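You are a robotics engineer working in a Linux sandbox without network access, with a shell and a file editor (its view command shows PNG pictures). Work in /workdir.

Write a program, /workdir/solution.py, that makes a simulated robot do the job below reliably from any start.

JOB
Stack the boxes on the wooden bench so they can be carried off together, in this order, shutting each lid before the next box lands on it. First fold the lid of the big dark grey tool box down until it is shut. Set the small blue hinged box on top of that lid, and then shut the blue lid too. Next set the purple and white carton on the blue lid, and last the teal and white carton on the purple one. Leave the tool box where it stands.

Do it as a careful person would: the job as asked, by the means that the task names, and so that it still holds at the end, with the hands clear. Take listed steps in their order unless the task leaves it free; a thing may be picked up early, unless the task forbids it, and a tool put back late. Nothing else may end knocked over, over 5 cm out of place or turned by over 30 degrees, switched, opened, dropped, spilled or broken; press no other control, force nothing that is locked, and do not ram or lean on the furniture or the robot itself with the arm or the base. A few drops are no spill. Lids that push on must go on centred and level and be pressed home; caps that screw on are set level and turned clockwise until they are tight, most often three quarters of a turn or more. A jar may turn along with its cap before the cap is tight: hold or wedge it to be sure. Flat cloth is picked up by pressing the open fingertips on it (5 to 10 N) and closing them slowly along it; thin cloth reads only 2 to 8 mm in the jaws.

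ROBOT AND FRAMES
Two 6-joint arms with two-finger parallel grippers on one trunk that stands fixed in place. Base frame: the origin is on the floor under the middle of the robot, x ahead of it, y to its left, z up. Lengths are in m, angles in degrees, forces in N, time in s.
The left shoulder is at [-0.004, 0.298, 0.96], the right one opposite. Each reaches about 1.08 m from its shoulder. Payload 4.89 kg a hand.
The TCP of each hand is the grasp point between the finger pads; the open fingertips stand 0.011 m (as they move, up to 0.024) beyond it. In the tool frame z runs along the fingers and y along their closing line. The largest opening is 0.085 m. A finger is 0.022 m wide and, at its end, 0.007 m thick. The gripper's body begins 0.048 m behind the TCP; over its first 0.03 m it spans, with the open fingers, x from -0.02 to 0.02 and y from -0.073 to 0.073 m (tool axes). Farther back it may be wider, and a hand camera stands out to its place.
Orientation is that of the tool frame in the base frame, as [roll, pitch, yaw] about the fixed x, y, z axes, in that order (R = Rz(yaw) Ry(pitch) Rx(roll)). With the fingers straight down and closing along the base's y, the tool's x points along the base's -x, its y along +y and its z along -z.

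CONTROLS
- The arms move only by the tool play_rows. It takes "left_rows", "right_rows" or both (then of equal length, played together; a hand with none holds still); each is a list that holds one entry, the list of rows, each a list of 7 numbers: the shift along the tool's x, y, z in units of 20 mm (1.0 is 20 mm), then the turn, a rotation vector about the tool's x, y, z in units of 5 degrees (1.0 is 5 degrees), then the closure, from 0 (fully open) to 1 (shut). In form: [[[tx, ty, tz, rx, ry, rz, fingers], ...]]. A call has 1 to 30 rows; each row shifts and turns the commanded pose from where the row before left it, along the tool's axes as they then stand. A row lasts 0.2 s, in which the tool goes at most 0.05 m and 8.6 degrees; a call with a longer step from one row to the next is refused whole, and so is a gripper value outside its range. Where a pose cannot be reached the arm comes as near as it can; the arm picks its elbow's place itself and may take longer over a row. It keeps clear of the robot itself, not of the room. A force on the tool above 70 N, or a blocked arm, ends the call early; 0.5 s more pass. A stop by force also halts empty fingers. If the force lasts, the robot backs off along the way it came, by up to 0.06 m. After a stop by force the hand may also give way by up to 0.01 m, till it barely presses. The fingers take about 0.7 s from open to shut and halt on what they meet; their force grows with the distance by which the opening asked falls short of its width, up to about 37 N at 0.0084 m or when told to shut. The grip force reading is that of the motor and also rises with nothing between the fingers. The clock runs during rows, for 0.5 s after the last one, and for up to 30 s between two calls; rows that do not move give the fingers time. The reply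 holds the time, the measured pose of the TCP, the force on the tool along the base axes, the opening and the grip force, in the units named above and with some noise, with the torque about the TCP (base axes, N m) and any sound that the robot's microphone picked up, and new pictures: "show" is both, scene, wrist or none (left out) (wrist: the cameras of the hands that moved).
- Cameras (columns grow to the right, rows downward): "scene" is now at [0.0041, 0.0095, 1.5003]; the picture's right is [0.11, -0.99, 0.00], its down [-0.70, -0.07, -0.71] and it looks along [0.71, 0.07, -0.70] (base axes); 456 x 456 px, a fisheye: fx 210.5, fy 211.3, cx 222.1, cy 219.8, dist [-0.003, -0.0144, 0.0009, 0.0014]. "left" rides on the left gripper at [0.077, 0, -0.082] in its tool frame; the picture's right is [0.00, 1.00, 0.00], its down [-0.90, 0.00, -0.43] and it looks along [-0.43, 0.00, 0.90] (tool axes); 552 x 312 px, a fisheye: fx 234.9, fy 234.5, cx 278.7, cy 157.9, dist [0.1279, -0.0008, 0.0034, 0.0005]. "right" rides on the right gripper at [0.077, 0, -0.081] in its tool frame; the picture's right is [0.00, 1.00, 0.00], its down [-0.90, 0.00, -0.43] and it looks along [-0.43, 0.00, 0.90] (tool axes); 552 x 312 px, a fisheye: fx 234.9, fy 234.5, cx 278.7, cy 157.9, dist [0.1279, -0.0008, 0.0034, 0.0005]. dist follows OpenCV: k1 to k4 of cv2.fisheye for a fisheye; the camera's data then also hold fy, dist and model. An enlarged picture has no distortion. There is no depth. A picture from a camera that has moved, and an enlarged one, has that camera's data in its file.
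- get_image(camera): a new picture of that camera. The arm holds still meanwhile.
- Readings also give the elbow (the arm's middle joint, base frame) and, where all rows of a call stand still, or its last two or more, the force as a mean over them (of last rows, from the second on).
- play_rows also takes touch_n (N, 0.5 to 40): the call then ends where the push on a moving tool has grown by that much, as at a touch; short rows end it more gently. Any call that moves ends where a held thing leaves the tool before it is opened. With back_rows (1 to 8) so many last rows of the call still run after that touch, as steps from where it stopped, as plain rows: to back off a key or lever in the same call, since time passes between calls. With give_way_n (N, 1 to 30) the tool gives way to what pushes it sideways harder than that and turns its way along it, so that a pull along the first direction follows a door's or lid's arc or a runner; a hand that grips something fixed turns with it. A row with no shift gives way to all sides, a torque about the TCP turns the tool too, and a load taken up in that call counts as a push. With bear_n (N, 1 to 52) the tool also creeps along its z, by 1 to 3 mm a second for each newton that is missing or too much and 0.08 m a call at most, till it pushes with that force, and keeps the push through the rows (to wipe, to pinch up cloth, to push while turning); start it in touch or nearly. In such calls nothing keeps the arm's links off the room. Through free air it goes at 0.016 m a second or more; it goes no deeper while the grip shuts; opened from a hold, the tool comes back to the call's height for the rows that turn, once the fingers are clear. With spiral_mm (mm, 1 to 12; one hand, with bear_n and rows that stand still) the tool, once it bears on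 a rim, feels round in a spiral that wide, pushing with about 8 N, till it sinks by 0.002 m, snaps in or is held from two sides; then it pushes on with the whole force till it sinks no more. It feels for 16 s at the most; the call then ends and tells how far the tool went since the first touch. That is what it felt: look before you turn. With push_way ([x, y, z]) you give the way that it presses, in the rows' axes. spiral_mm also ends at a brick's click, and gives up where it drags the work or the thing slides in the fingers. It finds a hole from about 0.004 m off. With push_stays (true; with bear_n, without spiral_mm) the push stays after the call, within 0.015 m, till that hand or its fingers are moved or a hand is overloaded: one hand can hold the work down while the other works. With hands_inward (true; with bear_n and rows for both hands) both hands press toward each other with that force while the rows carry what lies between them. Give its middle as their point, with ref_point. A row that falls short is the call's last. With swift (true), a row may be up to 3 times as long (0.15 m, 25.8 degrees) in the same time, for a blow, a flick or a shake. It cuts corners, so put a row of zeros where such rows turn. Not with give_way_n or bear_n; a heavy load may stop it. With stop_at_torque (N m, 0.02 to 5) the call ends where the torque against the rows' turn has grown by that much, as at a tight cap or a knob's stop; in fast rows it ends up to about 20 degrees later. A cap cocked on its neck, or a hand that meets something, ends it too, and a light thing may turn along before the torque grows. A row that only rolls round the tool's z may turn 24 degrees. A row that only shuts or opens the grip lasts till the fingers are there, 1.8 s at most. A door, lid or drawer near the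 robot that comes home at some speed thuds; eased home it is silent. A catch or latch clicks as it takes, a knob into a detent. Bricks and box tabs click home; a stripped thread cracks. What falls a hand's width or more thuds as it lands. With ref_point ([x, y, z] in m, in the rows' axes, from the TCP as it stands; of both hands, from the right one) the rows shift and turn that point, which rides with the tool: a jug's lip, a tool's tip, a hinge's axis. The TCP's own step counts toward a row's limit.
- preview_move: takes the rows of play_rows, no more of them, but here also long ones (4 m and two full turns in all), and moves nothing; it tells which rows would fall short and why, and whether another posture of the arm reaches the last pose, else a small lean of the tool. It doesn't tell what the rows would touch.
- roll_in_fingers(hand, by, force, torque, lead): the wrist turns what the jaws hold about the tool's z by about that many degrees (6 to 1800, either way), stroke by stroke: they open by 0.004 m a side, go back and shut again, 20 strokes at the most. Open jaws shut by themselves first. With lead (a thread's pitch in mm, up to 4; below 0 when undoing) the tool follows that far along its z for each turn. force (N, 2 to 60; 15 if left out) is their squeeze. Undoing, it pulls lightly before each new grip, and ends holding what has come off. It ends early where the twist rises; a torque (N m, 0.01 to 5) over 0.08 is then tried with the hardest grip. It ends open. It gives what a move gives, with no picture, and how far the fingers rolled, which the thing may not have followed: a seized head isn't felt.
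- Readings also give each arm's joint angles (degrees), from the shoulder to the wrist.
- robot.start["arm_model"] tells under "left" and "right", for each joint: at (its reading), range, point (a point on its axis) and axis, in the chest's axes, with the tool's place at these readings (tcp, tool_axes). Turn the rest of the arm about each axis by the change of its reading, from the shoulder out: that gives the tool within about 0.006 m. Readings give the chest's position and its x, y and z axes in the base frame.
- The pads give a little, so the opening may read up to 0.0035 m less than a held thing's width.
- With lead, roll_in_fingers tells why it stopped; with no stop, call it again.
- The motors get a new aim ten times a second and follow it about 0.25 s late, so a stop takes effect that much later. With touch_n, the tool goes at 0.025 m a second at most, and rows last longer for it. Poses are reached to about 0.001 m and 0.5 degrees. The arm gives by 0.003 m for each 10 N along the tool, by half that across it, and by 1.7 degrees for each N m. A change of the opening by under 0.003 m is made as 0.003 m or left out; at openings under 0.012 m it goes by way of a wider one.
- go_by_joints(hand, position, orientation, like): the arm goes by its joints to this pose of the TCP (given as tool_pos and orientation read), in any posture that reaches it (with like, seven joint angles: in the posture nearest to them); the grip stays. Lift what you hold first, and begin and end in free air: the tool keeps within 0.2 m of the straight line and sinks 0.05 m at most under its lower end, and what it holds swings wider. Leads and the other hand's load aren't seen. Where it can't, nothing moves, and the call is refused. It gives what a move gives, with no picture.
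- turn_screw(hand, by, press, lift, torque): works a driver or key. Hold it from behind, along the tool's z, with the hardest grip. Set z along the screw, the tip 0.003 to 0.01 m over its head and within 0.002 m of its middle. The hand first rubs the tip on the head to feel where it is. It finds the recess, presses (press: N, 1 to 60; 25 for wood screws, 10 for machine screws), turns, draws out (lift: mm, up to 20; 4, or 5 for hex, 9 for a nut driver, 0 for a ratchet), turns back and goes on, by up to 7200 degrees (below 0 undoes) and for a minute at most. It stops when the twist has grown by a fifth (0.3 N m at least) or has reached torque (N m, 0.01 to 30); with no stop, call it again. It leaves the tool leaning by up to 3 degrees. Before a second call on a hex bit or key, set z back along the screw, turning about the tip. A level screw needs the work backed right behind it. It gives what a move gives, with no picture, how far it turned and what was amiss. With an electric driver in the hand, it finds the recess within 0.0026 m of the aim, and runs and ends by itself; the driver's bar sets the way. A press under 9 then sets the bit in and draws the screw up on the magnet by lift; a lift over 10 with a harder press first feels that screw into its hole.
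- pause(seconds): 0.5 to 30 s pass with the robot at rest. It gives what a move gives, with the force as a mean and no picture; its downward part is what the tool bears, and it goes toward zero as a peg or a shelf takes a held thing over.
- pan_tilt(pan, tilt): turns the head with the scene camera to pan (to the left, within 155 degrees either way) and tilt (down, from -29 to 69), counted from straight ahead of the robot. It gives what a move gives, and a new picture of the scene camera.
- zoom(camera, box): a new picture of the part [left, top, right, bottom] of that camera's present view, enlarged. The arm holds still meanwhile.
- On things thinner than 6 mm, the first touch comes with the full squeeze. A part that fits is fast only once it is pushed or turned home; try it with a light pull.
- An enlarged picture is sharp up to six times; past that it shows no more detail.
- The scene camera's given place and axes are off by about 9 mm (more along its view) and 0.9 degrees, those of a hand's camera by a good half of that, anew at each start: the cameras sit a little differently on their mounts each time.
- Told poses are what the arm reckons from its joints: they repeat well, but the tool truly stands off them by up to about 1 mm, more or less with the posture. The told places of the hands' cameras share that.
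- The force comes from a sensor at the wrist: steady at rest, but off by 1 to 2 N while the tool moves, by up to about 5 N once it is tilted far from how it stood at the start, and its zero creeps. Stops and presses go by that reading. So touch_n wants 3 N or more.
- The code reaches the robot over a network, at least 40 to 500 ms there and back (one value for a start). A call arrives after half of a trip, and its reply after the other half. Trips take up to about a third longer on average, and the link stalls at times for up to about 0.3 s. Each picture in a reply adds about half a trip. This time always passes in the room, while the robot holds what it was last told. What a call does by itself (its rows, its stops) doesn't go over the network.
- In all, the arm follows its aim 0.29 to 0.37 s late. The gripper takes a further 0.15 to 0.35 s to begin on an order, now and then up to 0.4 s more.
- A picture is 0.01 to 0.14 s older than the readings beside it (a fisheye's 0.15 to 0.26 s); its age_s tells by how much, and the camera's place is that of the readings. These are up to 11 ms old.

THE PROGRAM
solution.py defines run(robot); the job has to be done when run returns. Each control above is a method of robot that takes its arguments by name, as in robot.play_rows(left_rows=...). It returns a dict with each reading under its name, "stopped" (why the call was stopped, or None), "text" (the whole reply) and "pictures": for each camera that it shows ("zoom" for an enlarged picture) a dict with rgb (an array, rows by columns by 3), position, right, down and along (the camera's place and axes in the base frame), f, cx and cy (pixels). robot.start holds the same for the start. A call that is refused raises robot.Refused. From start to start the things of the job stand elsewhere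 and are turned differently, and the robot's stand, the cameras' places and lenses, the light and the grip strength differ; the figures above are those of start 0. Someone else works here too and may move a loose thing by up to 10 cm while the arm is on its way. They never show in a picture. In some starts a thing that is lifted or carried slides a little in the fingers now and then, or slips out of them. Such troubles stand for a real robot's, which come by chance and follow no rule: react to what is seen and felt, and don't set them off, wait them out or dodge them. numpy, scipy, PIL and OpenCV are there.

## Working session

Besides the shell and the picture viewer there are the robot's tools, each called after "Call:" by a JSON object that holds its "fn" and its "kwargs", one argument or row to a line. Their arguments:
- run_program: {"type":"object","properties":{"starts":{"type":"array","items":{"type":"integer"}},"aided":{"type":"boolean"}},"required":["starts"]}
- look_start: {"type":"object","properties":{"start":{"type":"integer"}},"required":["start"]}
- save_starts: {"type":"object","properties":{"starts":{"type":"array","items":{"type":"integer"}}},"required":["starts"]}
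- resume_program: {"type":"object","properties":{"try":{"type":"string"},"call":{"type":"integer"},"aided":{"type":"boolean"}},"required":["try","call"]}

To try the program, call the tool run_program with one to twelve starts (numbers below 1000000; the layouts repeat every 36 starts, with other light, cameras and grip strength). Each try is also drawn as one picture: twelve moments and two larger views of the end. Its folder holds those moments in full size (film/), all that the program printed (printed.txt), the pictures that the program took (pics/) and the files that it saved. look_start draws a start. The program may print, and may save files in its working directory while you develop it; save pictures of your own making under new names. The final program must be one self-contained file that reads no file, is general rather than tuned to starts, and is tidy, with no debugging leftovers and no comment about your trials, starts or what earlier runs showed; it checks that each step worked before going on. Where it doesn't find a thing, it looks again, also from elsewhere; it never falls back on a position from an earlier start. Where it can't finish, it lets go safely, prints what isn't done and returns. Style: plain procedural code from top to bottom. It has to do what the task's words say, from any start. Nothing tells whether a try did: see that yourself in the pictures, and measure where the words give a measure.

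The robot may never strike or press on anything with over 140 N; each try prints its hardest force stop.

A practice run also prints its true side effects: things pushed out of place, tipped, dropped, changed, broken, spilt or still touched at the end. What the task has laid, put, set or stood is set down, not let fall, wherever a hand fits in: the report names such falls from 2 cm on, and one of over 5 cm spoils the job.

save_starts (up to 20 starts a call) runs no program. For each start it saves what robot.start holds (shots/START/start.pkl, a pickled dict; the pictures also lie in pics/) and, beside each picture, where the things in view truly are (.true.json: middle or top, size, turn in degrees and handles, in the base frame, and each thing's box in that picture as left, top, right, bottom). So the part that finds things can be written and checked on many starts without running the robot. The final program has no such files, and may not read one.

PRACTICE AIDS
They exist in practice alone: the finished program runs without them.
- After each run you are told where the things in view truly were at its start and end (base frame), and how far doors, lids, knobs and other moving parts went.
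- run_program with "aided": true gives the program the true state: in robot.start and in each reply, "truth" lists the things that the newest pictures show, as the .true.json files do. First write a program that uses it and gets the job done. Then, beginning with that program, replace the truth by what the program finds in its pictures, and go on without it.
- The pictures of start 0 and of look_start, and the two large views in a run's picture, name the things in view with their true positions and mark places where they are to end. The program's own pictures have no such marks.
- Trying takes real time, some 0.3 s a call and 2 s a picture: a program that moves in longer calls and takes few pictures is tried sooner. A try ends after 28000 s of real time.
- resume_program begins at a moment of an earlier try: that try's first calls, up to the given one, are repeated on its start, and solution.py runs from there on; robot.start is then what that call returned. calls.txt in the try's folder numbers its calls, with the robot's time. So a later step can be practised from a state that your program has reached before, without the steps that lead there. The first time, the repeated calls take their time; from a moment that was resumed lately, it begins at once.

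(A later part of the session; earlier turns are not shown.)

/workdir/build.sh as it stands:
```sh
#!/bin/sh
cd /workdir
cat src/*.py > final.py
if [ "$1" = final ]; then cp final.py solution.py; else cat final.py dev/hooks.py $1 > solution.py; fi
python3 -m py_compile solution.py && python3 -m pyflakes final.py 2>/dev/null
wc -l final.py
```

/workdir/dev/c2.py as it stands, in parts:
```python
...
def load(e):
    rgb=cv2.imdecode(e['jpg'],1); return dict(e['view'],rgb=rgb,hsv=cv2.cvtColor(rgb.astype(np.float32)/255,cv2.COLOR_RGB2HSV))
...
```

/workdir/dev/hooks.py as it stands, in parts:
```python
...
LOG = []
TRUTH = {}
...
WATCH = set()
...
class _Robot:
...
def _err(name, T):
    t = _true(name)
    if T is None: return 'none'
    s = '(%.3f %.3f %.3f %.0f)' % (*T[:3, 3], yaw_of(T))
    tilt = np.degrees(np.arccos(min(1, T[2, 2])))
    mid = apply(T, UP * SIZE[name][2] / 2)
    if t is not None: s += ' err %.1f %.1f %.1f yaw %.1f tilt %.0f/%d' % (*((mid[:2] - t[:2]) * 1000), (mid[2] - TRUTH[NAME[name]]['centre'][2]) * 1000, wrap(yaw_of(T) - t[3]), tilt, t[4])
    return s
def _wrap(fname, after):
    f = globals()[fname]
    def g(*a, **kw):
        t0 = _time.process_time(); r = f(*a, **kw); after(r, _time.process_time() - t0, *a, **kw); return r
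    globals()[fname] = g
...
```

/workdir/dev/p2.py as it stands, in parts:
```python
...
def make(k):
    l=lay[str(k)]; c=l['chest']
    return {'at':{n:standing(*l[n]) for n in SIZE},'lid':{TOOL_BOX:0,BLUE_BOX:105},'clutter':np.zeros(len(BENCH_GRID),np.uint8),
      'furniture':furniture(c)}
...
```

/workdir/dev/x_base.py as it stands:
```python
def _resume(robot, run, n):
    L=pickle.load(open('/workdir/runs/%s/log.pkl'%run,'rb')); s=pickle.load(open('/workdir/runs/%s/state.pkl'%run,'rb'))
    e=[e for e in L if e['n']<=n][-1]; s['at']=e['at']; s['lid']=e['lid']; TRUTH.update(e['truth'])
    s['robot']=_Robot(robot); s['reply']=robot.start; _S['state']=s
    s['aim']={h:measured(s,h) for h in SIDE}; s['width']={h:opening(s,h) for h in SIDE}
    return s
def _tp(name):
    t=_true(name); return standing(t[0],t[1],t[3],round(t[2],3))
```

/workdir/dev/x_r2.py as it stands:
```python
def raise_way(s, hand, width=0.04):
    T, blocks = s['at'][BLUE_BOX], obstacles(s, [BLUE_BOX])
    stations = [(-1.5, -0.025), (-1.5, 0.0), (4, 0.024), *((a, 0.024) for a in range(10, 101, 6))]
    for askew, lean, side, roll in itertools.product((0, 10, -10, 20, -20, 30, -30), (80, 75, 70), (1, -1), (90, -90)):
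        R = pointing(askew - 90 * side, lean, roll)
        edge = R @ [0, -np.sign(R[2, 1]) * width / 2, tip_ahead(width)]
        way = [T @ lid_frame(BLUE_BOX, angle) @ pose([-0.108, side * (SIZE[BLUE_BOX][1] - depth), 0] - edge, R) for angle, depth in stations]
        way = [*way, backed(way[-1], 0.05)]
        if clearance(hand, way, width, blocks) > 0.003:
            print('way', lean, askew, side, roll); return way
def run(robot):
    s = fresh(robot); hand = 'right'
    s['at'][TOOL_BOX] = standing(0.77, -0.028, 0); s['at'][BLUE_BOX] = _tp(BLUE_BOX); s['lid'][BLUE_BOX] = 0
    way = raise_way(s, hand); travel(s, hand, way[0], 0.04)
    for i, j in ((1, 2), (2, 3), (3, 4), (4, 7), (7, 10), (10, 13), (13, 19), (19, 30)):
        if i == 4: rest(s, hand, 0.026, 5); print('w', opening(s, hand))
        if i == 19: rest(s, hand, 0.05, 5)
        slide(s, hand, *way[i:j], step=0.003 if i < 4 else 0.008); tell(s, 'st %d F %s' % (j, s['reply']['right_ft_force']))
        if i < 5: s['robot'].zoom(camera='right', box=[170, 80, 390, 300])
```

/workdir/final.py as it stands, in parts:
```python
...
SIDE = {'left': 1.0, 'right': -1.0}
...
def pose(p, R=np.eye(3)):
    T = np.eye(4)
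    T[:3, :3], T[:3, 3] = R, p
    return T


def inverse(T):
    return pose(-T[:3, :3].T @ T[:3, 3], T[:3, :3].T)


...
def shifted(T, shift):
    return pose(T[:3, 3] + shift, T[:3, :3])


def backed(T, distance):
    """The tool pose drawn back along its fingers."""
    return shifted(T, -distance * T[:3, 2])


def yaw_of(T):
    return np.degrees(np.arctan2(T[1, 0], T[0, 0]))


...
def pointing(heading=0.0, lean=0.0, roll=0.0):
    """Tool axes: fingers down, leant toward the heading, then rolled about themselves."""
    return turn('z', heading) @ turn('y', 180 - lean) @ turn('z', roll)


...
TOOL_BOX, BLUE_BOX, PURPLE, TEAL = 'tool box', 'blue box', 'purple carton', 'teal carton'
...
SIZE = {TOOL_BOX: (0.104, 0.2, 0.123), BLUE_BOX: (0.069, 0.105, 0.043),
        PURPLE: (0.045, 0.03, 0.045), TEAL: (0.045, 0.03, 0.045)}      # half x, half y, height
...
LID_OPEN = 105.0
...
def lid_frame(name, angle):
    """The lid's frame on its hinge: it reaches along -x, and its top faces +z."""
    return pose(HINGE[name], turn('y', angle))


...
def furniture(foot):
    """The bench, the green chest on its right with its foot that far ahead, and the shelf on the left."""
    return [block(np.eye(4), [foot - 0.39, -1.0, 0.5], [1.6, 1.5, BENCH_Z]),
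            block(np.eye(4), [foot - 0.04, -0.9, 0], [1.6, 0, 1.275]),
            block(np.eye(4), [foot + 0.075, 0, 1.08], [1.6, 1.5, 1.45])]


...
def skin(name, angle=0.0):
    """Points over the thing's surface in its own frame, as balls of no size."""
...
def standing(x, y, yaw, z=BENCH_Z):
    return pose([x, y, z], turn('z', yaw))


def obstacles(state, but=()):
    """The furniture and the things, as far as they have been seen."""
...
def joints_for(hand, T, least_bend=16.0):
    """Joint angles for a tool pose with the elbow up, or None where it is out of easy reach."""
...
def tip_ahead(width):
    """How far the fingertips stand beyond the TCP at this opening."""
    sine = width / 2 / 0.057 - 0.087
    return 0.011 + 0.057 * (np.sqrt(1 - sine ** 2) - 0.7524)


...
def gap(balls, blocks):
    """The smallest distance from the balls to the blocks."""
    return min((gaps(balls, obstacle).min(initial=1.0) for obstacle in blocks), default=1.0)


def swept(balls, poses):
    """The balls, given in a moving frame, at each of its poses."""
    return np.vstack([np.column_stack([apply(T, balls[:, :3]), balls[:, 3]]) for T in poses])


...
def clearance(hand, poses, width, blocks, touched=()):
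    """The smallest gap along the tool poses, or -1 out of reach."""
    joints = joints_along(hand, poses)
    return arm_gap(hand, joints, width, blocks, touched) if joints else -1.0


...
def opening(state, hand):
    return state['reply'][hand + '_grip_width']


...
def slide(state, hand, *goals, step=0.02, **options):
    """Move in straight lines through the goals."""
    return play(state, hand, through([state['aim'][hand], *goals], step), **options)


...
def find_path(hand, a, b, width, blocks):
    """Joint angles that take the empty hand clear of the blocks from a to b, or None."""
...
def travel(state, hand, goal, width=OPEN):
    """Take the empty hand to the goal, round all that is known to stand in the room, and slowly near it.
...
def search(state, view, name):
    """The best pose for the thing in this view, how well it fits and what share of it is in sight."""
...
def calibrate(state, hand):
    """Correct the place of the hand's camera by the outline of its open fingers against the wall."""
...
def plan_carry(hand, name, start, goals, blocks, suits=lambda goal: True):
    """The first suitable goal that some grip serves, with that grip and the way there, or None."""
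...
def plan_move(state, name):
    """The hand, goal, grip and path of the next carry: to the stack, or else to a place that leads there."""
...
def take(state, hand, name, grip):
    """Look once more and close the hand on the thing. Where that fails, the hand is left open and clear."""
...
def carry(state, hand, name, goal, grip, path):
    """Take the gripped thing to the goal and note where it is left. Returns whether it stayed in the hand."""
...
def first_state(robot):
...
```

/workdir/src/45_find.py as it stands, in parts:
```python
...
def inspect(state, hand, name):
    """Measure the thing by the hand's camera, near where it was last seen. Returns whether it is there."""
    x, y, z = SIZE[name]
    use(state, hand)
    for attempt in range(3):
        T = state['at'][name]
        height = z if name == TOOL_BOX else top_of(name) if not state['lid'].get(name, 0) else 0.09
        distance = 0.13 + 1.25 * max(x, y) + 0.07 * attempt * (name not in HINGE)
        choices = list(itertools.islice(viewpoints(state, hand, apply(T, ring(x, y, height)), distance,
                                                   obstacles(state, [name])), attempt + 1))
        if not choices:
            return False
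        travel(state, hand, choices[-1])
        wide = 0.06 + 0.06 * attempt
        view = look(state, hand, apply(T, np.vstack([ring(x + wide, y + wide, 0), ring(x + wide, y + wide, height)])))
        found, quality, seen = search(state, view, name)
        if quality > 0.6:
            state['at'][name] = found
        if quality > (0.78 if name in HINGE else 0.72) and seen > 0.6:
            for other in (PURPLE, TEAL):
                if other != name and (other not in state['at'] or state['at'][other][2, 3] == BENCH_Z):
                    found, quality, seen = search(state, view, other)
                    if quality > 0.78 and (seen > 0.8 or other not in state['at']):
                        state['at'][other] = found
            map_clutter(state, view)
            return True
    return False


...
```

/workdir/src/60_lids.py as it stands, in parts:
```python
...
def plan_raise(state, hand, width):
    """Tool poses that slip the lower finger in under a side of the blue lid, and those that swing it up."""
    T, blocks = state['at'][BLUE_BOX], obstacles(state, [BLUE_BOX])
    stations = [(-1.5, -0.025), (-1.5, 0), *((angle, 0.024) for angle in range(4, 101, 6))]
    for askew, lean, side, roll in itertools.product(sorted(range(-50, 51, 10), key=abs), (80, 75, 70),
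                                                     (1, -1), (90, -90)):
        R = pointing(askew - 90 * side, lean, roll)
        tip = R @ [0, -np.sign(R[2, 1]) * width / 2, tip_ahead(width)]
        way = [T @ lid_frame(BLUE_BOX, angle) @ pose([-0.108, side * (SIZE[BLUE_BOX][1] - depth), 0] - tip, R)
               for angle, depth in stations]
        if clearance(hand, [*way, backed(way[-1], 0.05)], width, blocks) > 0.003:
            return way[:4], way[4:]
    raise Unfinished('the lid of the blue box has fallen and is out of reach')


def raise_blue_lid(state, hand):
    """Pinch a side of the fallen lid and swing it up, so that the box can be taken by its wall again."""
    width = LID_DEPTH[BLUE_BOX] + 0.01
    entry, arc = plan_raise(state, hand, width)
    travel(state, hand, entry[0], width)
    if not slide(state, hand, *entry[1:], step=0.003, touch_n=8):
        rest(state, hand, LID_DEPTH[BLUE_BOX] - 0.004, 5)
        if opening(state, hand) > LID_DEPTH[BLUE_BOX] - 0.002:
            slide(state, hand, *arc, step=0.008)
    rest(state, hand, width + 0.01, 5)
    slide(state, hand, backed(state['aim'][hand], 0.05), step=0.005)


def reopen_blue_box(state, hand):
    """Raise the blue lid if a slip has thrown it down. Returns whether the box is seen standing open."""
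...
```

```bash
cd /workdir && ./build.sh final && cat > dev/p5.py <<'E'
import sys; sys.path.insert(0,'/workdir/dev')
from p2 import *
rng=np.random.default_rng(0); n=ok=0; import collections; c=collections.Counter()
for k in range(36):
    s=make(k); s['at'].pop(PURPLE); s['at'].pop(TEAL)
    hand,goal,g,path=plan_move(s,BLUE_BOX)
    for P in path[3:19:3]:
        T=standing(P[0,3]+rng.normal(0,0.015),P[1,3]+rng.normal(0,0.015),yaw_of(P)+rng.normal(0,8))
        if gap(swept(skin(BLUE_BOX,LID_OPEN),[T]),obstacles(s,[BLUE_BOX])[1:])<0.003: c['overlap']+=1; continue
        s2=dict(s,at=dict(s['at'],**{BLUE_BOX:T}),lid=dict(s['lid'],**{BLUE_BOX:0})); n+=1
        try:
            e,a=plan_raise(s2,'right',0.04); w=inverse(T)@e[0]
            q=joints_for('right',shifted(pose(T[:3,3]+[-0.05,0,0.27],pointing()),0)); q=q if q is not None else joints_for('right',pose([0.6,-0.5,1.2],pointing()))
            p=find_path('right',q,joints_for('right',e[0]),0.04,obstacles(s2))
            c[(round(np.degrees(np.arccos(-w[2,2]))),round(abs(np.degrees(np.arctan(w[0,2]/w[1,2])))),p is not None)]+=1
        except Unfinished: print(k,np.round(T[:2,3],3),round(yaw_of(T)),np.round((T-s['at'][TOOL_BOX])[:2,3],3)); c['no']+=1
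print(n,sorted(c.items(),key=str))
E
head -5 dev/p2.py; time python3 dev/p5.py
```

```text
1393 final.py
import json,time,sys
sys.path.insert(0,'/workdir'); from final import *
lay=json.load(open('dev/layouts.json'))
def make(k):
    l=lay[str(k)]; c=l['chest']
0 [ 0.712 -0.391] -156 [-0.103 -0.491]
0 [ 0.675 -0.39 ] -132 [-0.14 -0.49]
0 [ 0.686 -0.34 ] -99 [-0.129 -0.44 ]
1 [ 0.714 -0.475] -159 [-0.119 -0.525]
1 [ 0.712 -0.486] -143 [-0.121 -0.536]
1 [ 0.708 -0.448] -134 [-0.125 -0.498]
1 [ 0.684 -0.429] -108 [-0.149 -0.479]
2 [ 0.69  -0.412] -130 [-0.096 -0.512]
2 [ 0.678 -0.428] -119 [-0.108 -0.528]
2 [ 0.664 -0.379] -115 [-0.122 -0.479]
2 [ 0.639 -0.311] -59 [-0.147 -0.411]
4 [ 0.742 -0.25 ] 12 [-0.028 -0.381]
5 [ 0.72  -0.242] -3 [-0.05  -0.375]
5 [ 0.703 -0.215] 12 [-0.067 -0.348]
6 [ 0.714 -0.319] -12 [-0.101 -0.319]
7 [ 0.721 -0.262] 8 [-0.049 -0.4  ]
7 [ 0.715 -0.258] 19 [-0.055 -0.396]
11 [ 0.703 -0.467] -55 [-0.105 -0.517]
11 [ 0.721 -0.294] 11 [-0.087 -0.344]
12 [ 0.727 -0.517] -22 [-0.055 -0.517]
12 [ 0.685 -0.389] 29 [-0.097 -0.389]
13 [ 0.69  -0.355] -38 [-0.131 -0.405]
13 [ 0.724 -0.295] -4 [-0.097 -0.345]
14 [ 0.645 -0.431] -137 [-0.112 -0.481]
14 [ 0.644 -0.438] -121 [-0.113 -0.488]
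15 [ 0.774 -0.31 ] 30 [ 0.004 -0.393]
15 [ 0.711 -0.326] 40 [-0.059 -0.409]
15 [ 0.734 -0.291] 37 [-0.036 -0.374]
16 [ 0.853 -0.28 ] -129 [ 0.033 -0.386]
16 [ 0.868 -0.263] -147 [ 0.048 -0.369]
18 [ 0.723 -0.359] 42 [ 0.003 -0.409]
18 [ 0.745 -0.33 ] 46 [ 0.025 -0.38 ]
19 [ 0.705 -0.308] 87 [-0.015 -0.413]
19 [ 0.749 -0.253] 84 [ 0.029 -0.358]
20 [ 0.746 -0.339] 56 [-0.067 -0.389]
21 [ 0.768 -0.369] 23 [-0.002 -0.405]
22 [ 0.851 -0.288] -163 [ 0.086 -0.388]
23 [ 0.717 -0.363] 66 [-0.053 -0.407]
24 [ 0.715 -0.276] -7 [-0.055 -0.345]
25 [ 0.669 -0.322] -139 [-0.051 -0.389]
25 [ 0.665 -0.33 ] -112 [-0.055 -0.397]
25 [ 0.652 -0.302] -100 [-0.068 -0.369]
27 [ 0.769 -0.489] -18 [-0.06  -0.589]
27 [ 0.736 -0.46 ] -21 [-0.093 -0.56 ]
27 [ 0.745 -0.304] 22 [-0.084 -0.404]
27 [ 0.745 -0.31 ] 42 [-0.084 -0.41 ]
28 [ 0.763 -0.326] -8 [ 0.02  -0.376]
28 [ 0.724 -0.282] 5 [-0.019 -0.332]
30 [ 0.775 -0.258] 2 [ 0.008 -0.358]
31 [ 0.736 -0.421] -142 [ 0.058 -0.521]
31 [ 0.718 -0.376] -109 [ 0.04  -0.476]
31 [ 0.719 -0.343] -117 [ 0.041 -0.443]
34 [ 0.769 -0.41 ] -142 [ 0.048 -0.51 ]
35 [ 0.786 -0.326] 77 [ 0.001 -0.376]
151 [('no', 54), ('overlap', 56), ((70, 1, True), 1), ((70, 11, True), 2), ((70, 9, True), 3), ((71, 21, True), 2), ((71, 30, True), 4), ((71, 40, True), 1), ((71, 50, True), 1), ((75, 10, True), 2), ((76, 30, True), 4), ((76, 40, True), 4), ((76, 50, True), 4), ((80, 0, True), 27), ((80, 10, True), 4), ((81, 20, True), 3), ((81, 30, True), 26), ((81, 40, True), 7), ((81, 50, True), 2)]
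real	0m27.445s
user	0m26.773s
sys	0m0.284s
```

```bash
cd /workdir && cat > dev/p6.py <<'E'
import sys; sys.path.insert(0,'/workdir/dev')
from p2 import *
import collections,pickle,os
rng=np.random.default_rng(0); cases=[]
if os.path.exists('/tmp/cases.pkl'): cases=pickle.load(open('/tmp/cases.pkl','rb'))
else:
  for k in range(36):
    s=make(k); s['at'].pop(PURPLE); s['at'].pop(TEAL)
    hand,goal,g,path=plan_move(s,BLUE_BOX)
    for P in path[3:19:3]:
        T=standing(P[0,3]+rng.normal(0,0.015),P[1,3]+rng.normal(0,0.015),yaw_of(P)+rng.normal(0,8))
        if gap(swept(skin(BLUE_BOX,LID_OPEN),[T]),obstacles(s,[BLUE_BOX])[1:])<0.003: continue
        cases.append((T,obstacles(s,[BLUE_BOX])))
  pickle.dump(cases,open('/tmp/cases.pkl','wb'))
def plan(T,blocks,leans,askews,top=101,share=1,width=0.04,hand='right'):
    stations = [(-1.5, -0.025), (-1.5, 0), *((angle, 0.024) for angle in range(4, top, 6))]
    for lean,askew, side, roll in itertools.product(leans,askews,(1, -1), (90, -90)):
        R = pointing(askew - 90 * side, lean, roll)
        tip = R @ [0, -np.sign(R[2, 1]) * width / 2, tip_ahead(width)]
        way = [T @ lid_frame(BLUE_BOX, angle) @ pose([-0.108, side * (SIZE[BLUE_BOX][1] - depth), 0] - tip, R) for angle, depth in stations]
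        if clearance(hand, [*way, backed(way[-1], 0.05)], width, blocks) > 0.003: return lean,askew
A=sorted(range(-50, 51, 10), key=abs); A5=sorted(range(-60, 61, 5), key=abs)
for name,kw in dict(base=dict(leans=(80,75,70),askews=A),entry=dict(leans=(80,75,70),askews=A,top=12),to88=dict(leans=(80,75,70),askews=A,top=89),fine=dict(leans=(85,80,75,70),askews=A5),l65=dict(leans=(80,75,70,65),askews=A),l60=dict(leans=(80,75,70,65,60),askews=A),l50=dict(leans=(80,70,60,55,50),askews=A)).items():
    r=[plan(T,b,**kw) for T,b in cases]; print(name,sum(x is not None for x in r),len(r),flush=True)
E
time python3 dev/p6.py
```

```text
base 97 151
entry 149 151
to88 119 151
fine 115 151
l65 104 151
l60 109 151
l50 109 151
real	1m6.875s
user	1m5.391s
sys	0m0.309s
```

```bash
cd /workdir && sed -i '/^for name,kw/,$d' dev/p6.py && cat >> dev/p6.py <<'E'
for name,kw in dict(t82=dict(leans=(80,75,70),askews=A,top=83),t76=dict(leans=(80,75,70),askews=A,top=77),t70=dict(leans=(80,75,70),askews=A,top=71),f88=dict(leans=(85,80,75,70),askews=A5,top=89),f82=dict(leans=(85,80,75,70),askews=A5,top=83)).items():
    r=[plan(T,b,**kw) for T,b in cases]; print(name,sum(x is not None for x in r),len(r),flush=True)
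E
time python3 dev/p6.py
sed -i 's/range(10, 101, 6)/range(10, 83, 6)/; s/(13, 19), (19, 30)/(13, 16), (16, 16), (16, 30)/; s/if i == 19: rest(s, hand, 0.05, 5)/if j == i: rest(s, hand, 0.085, 8)/; s/if i < 5: s/if i < 0: s/' dev/x_r2.py; ./build.sh "dev/x_base.py dev/x_r.py dev/x_r2.py"
```

```text
t82 126 151
t76 139 151
t70 141 151
f88 135 151
f82 140 151
1393 final.py
real	0m26.515s
user	0m26.042s
sys	0m0.115s
```

Call:
{"fn": "resume_program", "kwargs": {
  "try": "044_start1011",
  "call": 91,
  "aided": true
}}

```text
start 1011: the program ran to its end; ended at 253 s after 33 calls; force stops 0; side effects: none; picture: runs/050_start1011/film.png
truly, at the start (base frame, m): second tool box lid middle [0.945, -0.028, 1.117], turned to 105.0 degrees (shut 0.0, open 105.0); lunch box middle [0.778, -0.592, 0.921], turned 29.0 degrees; lunch box lid middle [0.724, -0.494, 1.01], turned to 105.0 degrees (shut 0.0, open 105.0); staple carton middle [0.66, 0.469, 0.922], turned -128.0 degrees; anchor carton middle [0.698, 0.236, 0.922], turned 14.0 degrees
truly, at the end (base frame, m): second tool box lid middle [0.769, -0.028, 1.067], turned to -0.0 degrees (shut 0.0, open 105.0); lunch box middle [0.764, -0.457, 0.922], turned 40.0 degrees; lunch box lid middle [0.692, -0.371, 1.01], turned to 105.0 degrees (shut 0.0, open 105.0); staple carton middle [0.66, 0.469, 0.922], turned -128.0 degrees; anchor carton middle [0.698, 0.236, 0.922], turned 14.0 degrees
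truly, parts that move: second tool box lid turns from 0 (shut) to 105 (open) degrees: 105 at the start, -0 to 105 on the way, -0 at the end; lunch box lid turns from 0 (shut) to 105 (open) degrees: 105 at the start, 2.6 to 105 on the way, 105 at the end; top fitting chest drawer slides from 0 (shut) to 215 (open) mm: 0 at the start, 0 to 0 on the way, 0 at the end; second fitting chest drawer slides from 0 (shut) to 215 (open) mm: 0 at the start, 0 to 0 on the way, 0 at the end; third fitting chest drawer slides from 0 (shut) to 215 (open) mm: 0 at the start, 0 to 0 on the way, 0 at the end; bottom fitting chest drawer slides from 0 (shut) to 215 (open) mm: 0 at the start, 0 to 0 on the way, 0 at the end
way 80 30 1 90
st 2 F [-2.6, -1.4, 3.4] [0.755, -0.471, 0.922] 40.0 0 lid 2.6
st 3 F [-2.8, -1.1, 2.8] [0.764, -0.458, 0.922] 41.0 0 lid 5.2
st 4 F [-2.3, -1.0, 2.6] [0.763, -0.458, 0.922] 41.0 0 lid 10.9
w 0.0312
st 7 F [-2.0, -1.4, 3.2] [0.764, -0.456, 0.922] 41.0 0 lid 30.2
st 10 F [-1.8, -1.7, 5.5] [0.764, -0.456, 0.922] 40.0 0 lid 47.4
st 13 F [0.2, -0.7, 6.6] [0.764, -0.457, 0.922] 40.0 0 lid 64.7
st 16 F [-1.9, 0.3, 10.2] [0.764, -0.457, 0.922] 40.0 0 lid 82.8
st 16 F [-1.3, -0.7, 1.7] [0.764, -0.457, 0.922] 40.0 0 lid 105.0
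st 30 F [-1.1, 0.0, 1.1] [0.764, -0.457, 0.922] 40.0 0 lid 105.0
```

```bash
cd /workdir && python3 - <<'E'
s=open('src/60_lids.py').read()
s=s.replace("range(4, 101, 6))]","range(4, 83, 6))]")
s=s.replace("""itertools.product(sorted(range(-50, 51, 10), key=abs), (80, 75, 70),
                                                     (1, -1), (90, -90)):""","""itertools.product(sorted(range(-55, 56, 5), key=abs), (80, 85, 75, 70),
                                                     (1, -1), (90, -90)):""")
s=s.replace("Pinch a side of the fallen lid and swing it up, so that the box can be taken by its wall again.","Pinch a side of the fallen lid and swing it past its balance, so that the box can be taken by its wall.")
open('src/60_lids.py','w').write(s)
E
cat > dev/x_r.py <<'E'
def fresh(robot):
    R = _Robot(robot)
    pics = {c: R.get_image(camera=c)['pictures'][c] for c in ('scene', 'left', 'right')}
    R.start = dict(robot.start, pictures=pics)
    s = first_state(R); s['width'] = {h: opening(s, h) for h in SIDE}
    s['lid'][TOOL_BOX] = 0.0; s['furniture'] = furniture(0.991)
    return s
def tell(s, tag):
    s['robot'].get_image(camera='right'); t = TRUTH['lunch box']
    print(tag, t['centre'], t['yaw'], t['tilt'], 'lid', TRUTH['lunch box lid']['now'])
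def knock(s):
    T, blocks = s['at'][BLUE_BOX], obstacles(s, [BLUE_BOX])
    for askew, lean, side, roll in itertools.product(sorted(range(-55, 56, 5), key=abs), (90, 100, 80, 110), (1, -1), (90, -90)):
        R = pointing(askew - 90 * side, lean, roll)
        arc = [T @ lid_frame(BLUE_BOX, a) @ backed(pose([-0.1, side * 0.08, 0.015], R), 0.02) for a in range(105, 49, -5)]
        if clearance('right', [backed(arc[0], 0.07), *arc, backed(arc[-1], 0.07)], 0.06, blocks) > 0.003:
            travel(s, 'right', backed(arc[0], 0.07), 0.06); slide(s, 'right', *arc, backed(arc[-1], 0.07), step=0.01); return True
    print('no knock')
_wrap('plan_raise', lambda r, dt, s, h, w: print('  raise', np.round((inverse(s['at'][BLUE_BOX]) @ r[0][0])[:3, 2], 2), _err(BLUE_BOX, s['at'][BLUE_BOX])))
def run(robot):
    s = fresh(robot); hand = 'right'
    s['at'][TOOL_BOX] = standing(0.77, -0.028, 0); s['at'][BLUE_BOX] = shifted(_tp(BLUE_BOX), [0.02, 0.01, 0])
    calibrate(s, hand); WATCH.add('raise_blue_lid')
    try:
        tell(s, 'start'); print(reopen_blue_box(s, hand)); tell(s, 'after')
        for x, y, yaw in ((0.76, -0.47, 90), (0.8, -0.45, 180), (0.74, -0.48, 235), (0.75, -0.45, -60), (0.72, -0.42, 10), (0.72, -0.36, 45)):
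            for k in range(3):
                plan = plan_carry(hand, BLUE_BOX, s['at'][BLUE_BOX], [standing(x, y, yaw)], obstacles(s, [BLUE_BOX]))
                done = not plan or (take(s, hand, BLUE_BOX, plan[1]) and carry(s, hand, BLUE_BOX, *plan))
                reopen_blue_box(s, hand)
                if done: break
            knock(s); tell(s, 'knocked'); print(reopen_blue_box(s, hand)); tell(s, 'after')
    except Unfinished as e: print('Not done', e)
    finally: pickle.dump(LOG, open('log.pkl', 'wb'))
E
./build.sh "dev/x_base.py dev/x_r.py"
```

```text
1393 final.py
```

Call:
{"fn": "resume_program", "kwargs": {
  "try": "044_start1011",
  "call": 91,
  "aided": true
}}

```text
start 1011: the program ran to its end; ended at 1478 s after 450 calls; force stops 0; side effects: none; picture: runs/051_start1011/film.png
truly, at the start (base frame, m): second tool box lid middle [0.945, -0.028, 1.117], turned to 105.0 degrees (shut 0.0, open 105.0); lunch box middle [0.778, -0.592, 0.921], turned 29.0 degrees; lunch box lid middle [0.724, -0.494, 1.01], turned to 105.0 degrees (shut 0.0, open 105.0); staple carton middle [0.66, 0.469, 0.922], turned -128.0 degrees; anchor carton middle [0.698, 0.236, 0.922], turned 14.0 degrees
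truly, at the end (base frame, m): second tool box lid middle [0.766, -0.006, 1.067], turned to -0.0 degrees (shut 0.0, open 105.0); lunch box middle [0.721, -0.363, 0.921], turned -44.0 degrees; lunch box lid middle [0.798, -0.283, 1.011], turned to 103.9 degrees (shut 0.0, open 105.0); staple carton middle [0.66, 0.469, 0.922], turned -128.0 degrees; anchor carton middle [0.698, 0.236, 0.922], turned 14.0 degrees; top fitting chest drawer middle [1.066, -0.5, 1.18], slid to 0.0 (shut 0.0, open 0.215); second fitting chest drawer middle [1.066, -0.5, 1.111], slid to 0.0 (shut 0.0, open 0.215); tool box middle [0.767, -0.006, 0.962], turned -92.0 degrees; third fitting chest drawer middle [1.066, -0.5, 1.041], slid to -0.0 (shut 0.0, open 0.215); bottom fitting chest drawer middle [1.062, -0.5, 0.959], slid to -0.0 (shut 0.0, open 0.215)
truly, parts that move: second tool box lid turns from 0 (shut) to 105 (open) degrees: 105 at the start, -0 to 105 on the way, -0 at the end; lunch box lid turns from 0 (shut) to 105 (open) degrees: 105 at the start, 1.6 to 105 on the way, 103.9 at the end; top fitting chest drawer slides from 0 (shut) to 215 (open) mm: 0 at the start, 0 to 0 on the way, 0 at the end; second fitting chest drawer slides from 0 (shut) to 215 (open) mm: 0 at the start, 0 to 0 on the way, 0 at the end; third fitting chest drawer slides from 0 (shut) to 215 (open) mm: 0 at the start, 0 to 0 on the way, -0 at the end; bottom fitting chest drawer slides from 0 (shut) to 215 (open) mm: 0 at the start, 0 to 0 on the way, -0 at the end
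start [0.754, -0.472, 0.922] 40.0 0 lid 2.6
  raise [ 0.41 -0.85 -0.33] (0.753 -0.472 0.900 129) err -0.8 0.0 -0.5 yaw -0.9 tilt 0/0
True
after [0.775, -0.457, 0.921] 40.0 0 lid 105.0
knocked [0.758, -0.472, 0.922] -1.0 0 lid 2.6
  raise [ 0.   -0.98 -0.17] (0.760 -0.474 0.900 88) err 1.6 -1.7 -0.5 yaw -0.6 tilt 0/0
True
after [0.786, -0.468, 0.922] 1.0 0 lid 2.6
  raise [ 0.    0.98 -0.17] (0.788 -0.470 0.900 -89) err 2.0 -2.1 -0.5 yaw -179.8 tilt 0/0
  raise [ 0.    0.98 -0.17] (0.811 -0.472 0.900 -91) err 1.6 -1.2 -0.5 yaw 179.9 tilt 0/0
knocked [0.831, -0.474, 0.922] -3.0 0 lid 2.6
True
after [0.831, -0.474, 0.922] -3.0 0 lid 2.6
  raise [ 0.   -0.98 -0.17] (0.827 -0.472 0.900 87) err 1.4 -2.0 -0.5 yaw 0.2 tilt 0/0
knocked [0.737, -0.481, 0.922] 146.0 0 lid 2.6
  raise [ 0.    0.98 -0.17] (0.739 -0.483 0.900 -124) err 2.3 -1.8 -0.5 yaw -0.0 tilt 0/0
True
after [0.758, -0.499, 0.922] 143.0 0 lid 2.6
  raise [ 0.    0.98 -0.17] (0.764 -0.501 0.900 -127) err 1.1 -2.0 -0.5 yaw 0.0 tilt 0/0
  raise [ 0.    0.98 -0.17] (0.783 -0.520 0.900 -129) err 0.8 -2.0 0.5 yaw 0.6 tilt 0/0
  raise [ 0.01  0.97 -0.26] (0.800 -0.539 0.900 -132) err 1.1 -1.9 -0.5 yaw 0.4 tilt 0/0
knocked [0.726, -0.458, 0.922] -148.0 0 lid 2.6
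  raise [ 0.42  0.89 -0.16] (0.726 -0.454 0.900 -58) err 0.4 3.6 -0.5 yaw -0.0 tilt 0/0
True
after [0.748, -0.447, 0.922] -150.0 0 lid 105.0
knocked [0.72, -0.416, 0.922] -80.0 0 lid 2.6
  raise [ 0.69 -0.68 -0.24] (0.717 -0.414 0.900 10) err -2.8 1.9 -0.5 yaw 0.0 tilt 0/0
True
after [0.73, -0.431, 0.922] -80.0 0 lid 105.0
no knock
knocked [0.721, -0.363, 0.921] -44.0 0 lid 103.9
True
after [0.721, -0.363, 0.921] -44.0 0 lid 103.9
```

```bash
cd /workdir && cat > dev/e10.py <<'E'
import sys,glob,pickle; sys.path.insert(0,'/workdir')
from final import *
for run in sys.argv[1:]:
  for d in sorted(glob.glob('runs/%s*'%run)):
    try: L=pickle.load(open(d+'/log.pkl','rb'))
    except Exception: continue
    for e in L:
        if e['camera']=='scene' or not any(len(f[1])==2 for f in e.get('fits',[])) or e['by'] not in ('inspect','g'): continue
        if BLUE_BOX not in e['at'] or 'lunch box lid' not in e['truth']: continue
        rgb=cv2.imdecode(e['jpg'],1); v=dict(e['view'],rgb=rgb,hsv=cv2.cvtColor(rgb.astype(np.float32)/255,cv2.COLOR_RGB2HSV))
        t=e['truth']['lunch box']; r=[]
        for lid in (LID_OPEN,0.0):
            s={'at':dict(e['at']),'lid':dict(e['lid'],**{BLUE_BOX:lid})}
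            T,q,seen=search(s,v,BLUE_BOX); r+=[q,seen]
        print(d[5:],e['n'],'assumed %3.0f true %5.1f'%(e['lid'][BLUE_BOX],e['truth']['lunch box lid']['now']),'open %.2f %.2f shut %.2f %.2f'%tuple(r),flush=True)
E
(python3 dev/e10.py 051 040 > /tmp/a.txt &  python3 dev/e10.py 043 045 > /tmp/b.txt; wait); cat /tmp/a.txt /tmp/b.txt > /tmp/c.txt; wc -l /tmp/c.txt; python3 - <<'E'
import numpy as np
R=[l.split() for l in open('/tmp/c.txt')]
for lab,f in (('open',lambda a:a>90),('down',lambda a:a<10),('mid',lambda a:10<=a<=90)):
    X=[(float(r[7])-float(r[10]),' '.join(r)) for r in R if f(float(r[5]))]
    X.sort(); print(lab,len(X))
    for x in (X[:8] if lab!='down' else X[::-1][:12]): print('  %.2f'%x[0],x[1])
print(sorted(float(r[10]) for r in R if float(r[5])>90)[-8:], sorted(float(r[7]) for r in R if float(r[5])<10)[-8:], sorted(float(r[7]) for r in R if float(r[5])>90)[:8],sorted(float(r[10]) for r in R if float(r[5])<10)[:8])
E
```

```text
243 /tmp/c.txt
open 96
  0.07 045_start1011 287 assumed 105 true 105.0 open 0.94 1.00 shut 0.87 1.00
  0.08 045_start1011 201 assumed 105 true 105.0 open 0.79 1.00 shut 0.71 1.00
  0.09 040_start94 60 assumed 105 true 105.0 open 0.96 0.85 shut 0.87 0.82
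  0.11 040_start94 57 assumed 105 true 105.0 open 0.97 0.53 shut 0.86 0.95
  0.12 043_start122 59 assumed 105 true 105.0 open 0.96 0.75 shut 0.84 0.75
  0.13 051_start1011 29 assumed 105 true 105.0 open 0.94 0.95 shut 0.81 1.00
  0.13 040_start58 63 assumed 105 true 105.0 open 0.97 0.77 shut 0.84 0.86
  0.13 043_start118 58 assumed 105 true 105.0 open 0.98 0.56 shut 0.85 0.81
down 146
  -0.13 051_start1011 95 assumed 105 true 2.6 open 0.79 0.85 shut 0.92 1.00
  -0.14 043_start126 94 assumed 0 true -0.0 open 0.79 0.99 shut 0.93 1.00
  -0.14 043_start103 99 assumed 0 true -0.0 open 0.78 0.98 shut 0.92 1.00
  -0.14 040_start103 97 assumed 0 true -0.0 open 0.78 0.98 shut 0.92 1.00
  -0.15 043_start126 84 assumed 0 true 2.6 open 0.79 0.99 shut 0.94 1.00
  -0.15 043_start131 101 assumed 0 true -0.0 open 0.77 0.98 shut 0.92 1.00
  -0.15 043_start113 102 assumed 0 true -0.0 open 0.78 0.98 shut 0.93 1.00
  -0.15 043_start112 128 assumed 0 true -0.0 open 0.78 0.99 shut 0.93 1.00
  -0.15 043_start112 103 assumed 0 true -0.0 open 0.78 0.99 shut 0.93 1.00
  -0.15 040_start99 104 assumed 0 true -0.0 open 0.78 0.99 shut 0.93 1.00
  -0.15 040_start94 119 assumed 0 true -0.0 open 0.78 0.98 shut 0.93 1.00
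  -0.15 040_start92 104 assumed 0 true -0.0 open 0.77 0.98 shut 0.92 1.00
mid 1
  -0.06 045_start1011 214 assumed 105 true 27.9 open 0.79 0.99 shut 0.85 1.00
[0.83, 0.83, 0.84, 0.84, 0.85, 0.86, 0.87, 0.87] [0.78, 0.78, 0.79, 0.79, 0.79, 0.79, 0.79, 0.8] [0.79, 0.94, 0.94, 0.95, 0.95, 0.95, 0.95, 0.95] [0.91, 0.91, 0.92, 0.92, 0.92, 0.92, 0.92, 0.92]
```

```bash
cd /workdir && python3 - <<'E'
s=open('src/45_find.py').read()
old="""        found, quality, seen = search(state, view, name)
        if quality > 0.6:
            state['at'][name] = found
"""
new="""        found, quality, seen = search(state, view, name)
        if name == BLUE_BOX:
            # The outline has to suit the lid as it is expected better than a lid that stands the other way.
            otherwise = dict(state, lid={**state['lid'], name: LID_OPEN - state['lid'][name]})
            if search(otherwise, view, name)[1] > max(quality, 0.78):
                return False
        if quality > 0.6:
            state['at'][name] = found
"""
assert old in s
open('src/45_find.py','w').write(s.replace(old,new))
E
cat > dev/p6.py <<'E'
import sys; sys.path.insert(0,'/workdir/dev')
from p2 import *
import collections,pickle,os
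cases=pickle.load(open('/tmp/cases.pkl','rb'))
def plan(T,blocks,leans,askews,top=83,width=0.04,hand='right'):
    stations = [(-1.5, -0.025), (-1.5, 0.004), *((angle, 0.028) for angle in range(4, top, 6))]
    for askew, lean, side, roll in itertools.product(askews,leans,(1, -1), (90, -90)):
        R = pointing(side*(askew - 90), lean, roll)
        corner = R @ [0.011*np.sign(-side*R[1,0]), -np.sign(R[2, 1]) * width / 2, tip_ahead(width)]
        way = [T @ lid_frame(BLUE_BOX, angle) @ pose([-0.118, side * (SIZE[BLUE_BOX][1] - depth), 0] - corner, R) for angle, depth in stations]
        if clearance(hand, [*way, backed(way[-1], 0.05)], width, blocks) > 0.003: return lean,askew
H=[30,25,35,20,40,45,50,55]
for name,A in dict(hinge=H,both=H+[-a for a in H],all=H+[-a for a in H]+[15,-15,10,-10]).items():
    r=[plan(T,b,(80,85,75,70),A) for T,b in cases]; print(name,sum(x is not None for x in r),len(r),collections.Counter(x and x[1] for x in r),flush=True)
E
./build.sh final; python3 dev/p6.py
```

```text
1398 final.py
hinge 116 151 Counter({30: 65, None: 35, 35: 14, 55: 13, 45: 6, 50: 6, 40: 5, 20: 4, 25: 3})
both 121 151 Counter({30: 65, None: 30, 35: 14, 55: 13, 45: 6, 50: 6, -20: 5, 40: 5, 20: 4, 25: 3})
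all 131 151 Counter({30: 65, None: 20, 35: 14, 55: 13, 45: 6, 50: 6, -20: 5, 40: 5, 15: 5, 20: 4, -15: 3, 25: 3, 10: 1, -10: 1})
```

```bash
cd /workdir && python3 - <<'E'
s=open('src/60_lids.py').read()
s=s.replace("pose([-0.108, side * (SIZE[BLUE_BOX][1] - depth), 0] - tip, R)","pose([-0.126, side * (SIZE[BLUE_BOX][1] - depth), 0] - tip, R)")
s=s.replace("slip the lower finger in under a side of the blue lid","slip the lower finger in under a front corner of the blue lid")
open('src/60_lids.py','w').write(s)
s=open('dev/x_r.py').read()
s=s.replace("(0.72, -0.36, 45)","(0.72, -0.47, 115), (0.72, -0.47, 68)")
open('dev/x_r.py','w').write(s)
E
./build.sh final; python3 dev/p5.py | tail -1; ./build.sh "dev/x_base.py dev/x_r.py"
```

```text
1398 final.py
151 [('no', 16), ('overlap', 56), ((69, 19, True), 2), ((69, 30, True), 1), ((70, 1, True), 4), ((70, 14, True), 5), ((70, 4, True), 4), ((70, 9, True), 1), ((71, 21, True), 2), ((71, 25, True), 3), ((71, 30, True), 3), ((71, 35, True), 1), ((71, 40, True), 1), ((74, 20, True), 1), ((75, 0, True), 2), ((75, 10, True), 1), ((76, 20, True), 1), ((76, 25, True), 2), ((76, 30, True), 2), ((76, 35, True), 1), ((76, 50, True), 1), ((80, 0, True), 42), ((80, 10, True), 1), ((80, 15, True), 3), ((80, 5, True), 4), ((81, 20, True), 4), ((81, 25, True), 19), ((81, 30, True), 4), ((81, 35, True), 1), ((81, 40, True), 2), ((81, 45, True), 1), ((81, 50, True), 3), ((81, 55, True), 3), ((85, 0, True), 4), ((85, 10, True), 2), ((86, 20, True), 1), ((86, 50, True), 1), ((86, 55, True), 2)]
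1398 final.py
```

Call:
{"fn": "resume_program", "kwargs": {
  "try": "044_start1011",
  "call": 91,
  "aided": true
}}

```text
start 1011: the program ran to its end; ended at 1220 s after 354 calls; force stops 0; side effects: none; picture: runs/052_start1011/film.png
truly, at the start (base frame, m): second tool box lid middle [0.945, -0.028, 1.117], turned to 105.0 degrees (shut 0.0, open 105.0); lunch box middle [0.778, -0.592, 0.921], turned 29.0 degrees; lunch box lid middle [0.724, -0.494, 1.01], turned to 105.0 degrees (shut 0.0, open 105.0); staple carton middle [0.66, 0.469, 0.922], turned -128.0 degrees; anchor carton middle [0.698, 0.236, 0.922], turned 14.0 degrees
truly, at the end (base frame, m): second tool box lid middle [0.769, -0.028, 1.067], turned to -0.0 degrees (shut 0.0, open 105.0); lunch box middle [0.885, -0.347, 0.922], turned 0.0 degrees; lunch box lid middle [0.885, -0.349, 0.967], turned to -0.0 degrees (shut 0.0, open 105.0); staple carton middle [0.66, 0.469, 0.922], turned -128.0 degrees; anchor carton middle [0.698, 0.236, 0.922], turned 14.0 degrees; top fitting chest drawer middle [1.066, -0.5, 1.18], slid to 0.0 (shut 0.0, open 0.215); second fitting chest drawer middle [1.066, -0.5, 1.111], slid to 0.0 (shut 0.0, open 0.215); third fitting chest drawer middle [1.066, -0.5, 1.041], slid to 0.0 (shut 0.0, open 0.215); bottom fitting chest drawer middle [1.062, -0.5, 0.959], slid to -0.0 (shut 0.0, open 0.215); tool box middle [0.77, -0.028, 0.962], turned -90.0 degrees
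truly, parts that move: second tool box lid turns from 0 (shut) to 105 (open) degrees: 105 at the start, -0 to 105 on the way, -0 at the end; lunch box lid turns from 0 (shut) to 105 (open) degrees: 105 at the start, -0 to 105 on the way, -0 at the end; top fitting chest drawer slides from 0 (shut) to 215 (open) mm: 0 at the start, 0 to 0 on the way, 0 at the end; second fitting chest drawer slides from 0 (shut) to 215 (open) mm: 0 at the start, 0 to 0 on the way, 0 at the end; third fitting chest drawer slides from 0 (shut) to 215 (open) mm: 0 at the start, 0 to 0 on the way, 0 at the end; bottom fitting chest drawer slides from 0 (shut) to 215 (open) mm: 0 at the start, 0 to 0 on the way, -0 at the end
start [0.754, -0.472, 0.922] 40.0 0 lid 2.6
  raise [ 0.41 -0.85 -0.33] (0.753 -0.472 0.900 129) err -1.3 0.3 -0.5 yaw -0.7 tilt 0/0
True
after [0.767, -0.463, 0.922] 39.0 0 lid 105.0
knocked [0.759, -0.469, 0.921] -1.0 0 lid 2.6
  raise [ 0.   -0.98 -0.17] (0.760 -0.471 0.900 89) err 1.0 -2.1 0.5 yaw -0.4 tilt 0/0
  raise [ 0.   -0.98 -0.17] (0.773 -0.466 0.900 89) err 2.1 -2.1 -0.5 yaw -0.1 tilt 0/0
  raise [ 0.   -0.98 -0.17] (0.786 -0.461 0.900 90) err 1.9 -1.2 -0.5 yaw -0.4 tilt 0/0
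  raise [ 0.   -0.98 -0.17] (0.798 -0.456 0.900 90) err 1.4 -1.4 -0.5 yaw 0.3 tilt 0/0
False
after [0.809, -0.45, 0.922] 1.0 0 lid 2.6
  raise [ 0.   -0.98 -0.17] (0.792 -0.440 0.900 91) err 2.5 -1.1 -0.5 yaw -0.2 tilt 0/0
  raise [ 0.   -0.98 -0.17] (0.806 -0.434 0.900 91) err 1.6 -1.1 -0.5 yaw 0.0 tilt 0/0
  raise [ 0.   -0.98 -0.17] (0.819 -0.428 0.900 92) err 1.3 -1.5 -0.5 yaw -0.4 tilt 0/0
  raise [ 0.   -0.98 -0.17] (0.832 -0.423 0.900 92) err 2.2 -1.9 -0.5 yaw -0.0 tilt 0/0
  raise [ 0.   -0.98 -0.17] (0.841 -0.414 0.900 92) err 2.4 -1.9 -0.5 yaw -0.2 tilt 0/0
  raise [ 0.   -0.98 -0.17] (0.853 -0.408 0.900 92) err 1.3 -1.9 -0.5 yaw 0.1 tilt 0/0
  raise [ 0.   -0.98 -0.17] (0.861 -0.402 0.900 91) err 1.0 -0.6 -0.5 yaw -0.6 tilt 0/0
  raise [ 0.   -0.98 -0.17] (0.855 -0.399 0.900 89) err 1.7 -0.9 0.5 yaw -0.9 tilt 0/0
  raise [ 0.09 -0.99 -0.08] (0.840 -0.386 0.900 88) err -3.4 -1.5 -0.5 yaw -0.7 tilt 0/0
  raise [ 0.   -1.   -0.09] (0.861 -0.383 0.900 91) err 1.4 -2.1 -0.5 yaw -0.2 tilt 0/0
  raise [ 0.   -1.   -0.09] (0.883 -0.375 0.900 93) err 2.9 0.7 -0.5 yaw -0.2 tilt 0/0
  raise [ 0.   -1.   -0.09] (0.884 -0.375 0.900 93) err 1.4 0.2 -0.5 yaw -0.3 tilt 0/0
no knock
knocked [0.882, -0.375, 0.922] 3.0 0 lid -0.0
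  raise [ 0.   -1.   -0.09] (0.884 -0.375 0.900 93) err 2.1 -0.3 -0.5 yaw 0.1 tilt 0/0
  raise [ 0.18 -0.98 -0.08] (0.886 -0.370 0.900 91) err 1.9 -0.1 -0.5 yaw -0.4 tilt 0/0
  raise [ 0.26 -0.96 -0.08] (0.885 -0.366 0.900 89) err 2.1 -0.8 -0.5 yaw -1.1 tilt 0/0
  raise [ 0.34 -0.93 -0.16] (0.887 -0.361 0.900 90) err 1.8 -0.7 -0.5 yaw -0.5 tilt 0/0
False
after [0.885, -0.358, 0.922] 0.0 0 lid -0.0
  raise [ 0.34 -0.94 -0.08] (0.877 -0.353 0.900 89) err 2.6 -0.4 -0.5 yaw -0.6 tilt 0/0
Not done the lid of the blue box has fallen and is out of reach
```

```bash
cd /workdir && grep -n "   w" runs/052_start1011/trace.txt | head -14 | sed 's/box \[[^]]*\] [^ ]* lid [^ ]*//; s/T \[[^]]*\]//' | cut -c1-200; grep -n "search" runs/052_start1011/trace.txt | sed -n 9,16p; sed -n '92,96p;150,160p' runs/052_start1011/calls.txt | cut -c1-100
```

```text
8: 14   229    w 27 tcp [0.6803, -0.6114, 0.9684] F [-2.1, -0.8, 2.8]  w 0.0399 box None None lid -0.0 blue [0.754, -0.472, 0.922] 40.0 0 2.6
9: 15   237    w 24 tcp [0.714, -0.5744, 0.995] F [-1.3, -0.7, 1.7]  w 0.0399 box None None lid -0.0 blue [0.761, -0.462, 0.922] 41.0 0 11.2
10: 16   242    w 5 tcp [0.714, -0.5744, 0.9949] F [-1.6, -0.7, 2.3]  w 0.0315 box None None lid -0.0 blue [0.762, -0.46, 0.922] 41.0 0 12.7
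11: 17   245    w 24 tcp [0.6295, -0.4702, 1.0806] F [-0.7, -0.5, 1.3]  w 0.0315 box None None lid -0.0 blue [0.767, -0.463, 0.922] 39.0 0 85.1
12: 18   251    w 5 tcp [0.6294, -0.47, 1.0806] F [-1.2, 0.1, 2.1]  w 0.0501 box None None lid -0.0 blue [0.767, -0.463, 0.922] 39.0 0 90.0
13: 19   253    w 10 tcp [0.588, -0.4857, 1.1019] F [-0.7, 0.8, 1.1]  w 0.0501 box None None lid -0.0 blue [0.767, -0.463, 0.922] 39.0 0 105.0
32: 52   337    w 30 tcp [0.7004, -0.4859, 1.0719] F [-1.1, 1.6, 0.6]  w 0.0405  blue [0.759, -0.469, 0.921] -1.0 0 2.6
33: 53   346    w 17 tcp [0.609, -0.522, 0.9656] F [-1.0, 1.1, 1.3]  w 0.0405  blue [0.759, -0.469, 0.921] -1.0 0 2.6
34: 54   350    w 23 tcp [0.6576, -0.5169, 0.9911] F [-1.3, 1.2, 0.1]  w 0.0405  blue [0.771, -0.465, 0.922] -1.0 0 10.8
35: 55   355    w 5 tcp [0.6575, -0.5168, 0.9911] F [-1.8, 1.6, 0.2]  w 0.0264  blue [0.772, -0.465, 0.922] 0.0 0 14.0
36: 56   358    w 5 tcp [0.6575, -0.5169, 0.991] F [-1.2, 1.4, 0.2]  w 0.0504  blue [0.772, -0.464, 0.922] -1.0 0 8.2
37: 57   360    w 10 tcp [0.6082, -0.5144, 0.999] F [-1.0, 1.5, 1.0]  w 0.0504  blue [0.771, -0.464, 0.922] -1.0 0 2.6
44: 65   377    w 30 tcp [0.7089, -0.4784, 1.077] F [-0.7, 1.2, 0.7]  w 0.0399  blue [0.771, -0.464, 0.922] -1.0 0 2.6
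45: 66   385    w 16 tcp [0.6216, -0.5182, 0.9659] F [-1.2, 2.0, 1.4]  w 0.0399  blue [0.771, -0.464, 0.922] -1.0 0 2.6
26: 48   334    search blue box (0.767 -0.393 0.900 -95) err 8.3 75.8 0.5 yaw 176.2 tilt 0/0 q 0.65 s 1.00 0.1s
27: 48   334    search blue box (0.760 -0.471 0.900 89) err 1.1 -2.1 0.5 yaw -0.4 tilt 0/0 q 0.94 s 1.00 0.1s
29: 51   337    search blue box (0.760 -0.471 0.900 89) err 1.0 -2.1 0.5 yaw -0.4 tilt 0/0 q 0.94 s 1.00 0.1s
30: 51   337    search blue box (0.766 -0.392 0.900 -94) err 7.1 77.2 0.5 yaw 176.8 tilt 0/0 q 0.65 s 1.00 0.2s
38: 61   374    search blue box (0.778 -0.393 0.900 -96) err 7.4 71.0 -0.5 yaw 174.9 tilt 0/0 q 0.65 s 1.00 0.2s
39: 61   374    search blue box (0.773 -0.466 0.900 89) err 2.0 -2.2 -0.5 yaw -0.1 tilt 0/0 q 0.94 s 1.00 0.1s
41: 64   377    search blue box (0.773 -0.466 0.900 89) err 2.1 -2.1 -0.5 yaw -0.1 tilt 0/0 q 0.95 s 1.00 0.2s
42: 64   377    search blue box (0.778 -0.392 0.900 -96) err 7.4 71.6 -0.5 yaw 174.9 tilt 0/0 q 0.65 s 1.00 0.2s
92 211.9 s get_image
93 212.3 s get_image
94 212.6 s get_image
95 219.6 s play_rows
96 220.6 s play_rows
150 372.4 s play_rows
151 373.5 s play_rows
152 373.8 s zoom
153 375.6 s play_rows
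154 376.7 s play_rows
155 376.9 s zoom
156 384.9 s play_rows
157 389.1 s play_rows
158 394.6 s play_rows
159 396.9 s play_rows
160 399.2 s play_rows
```

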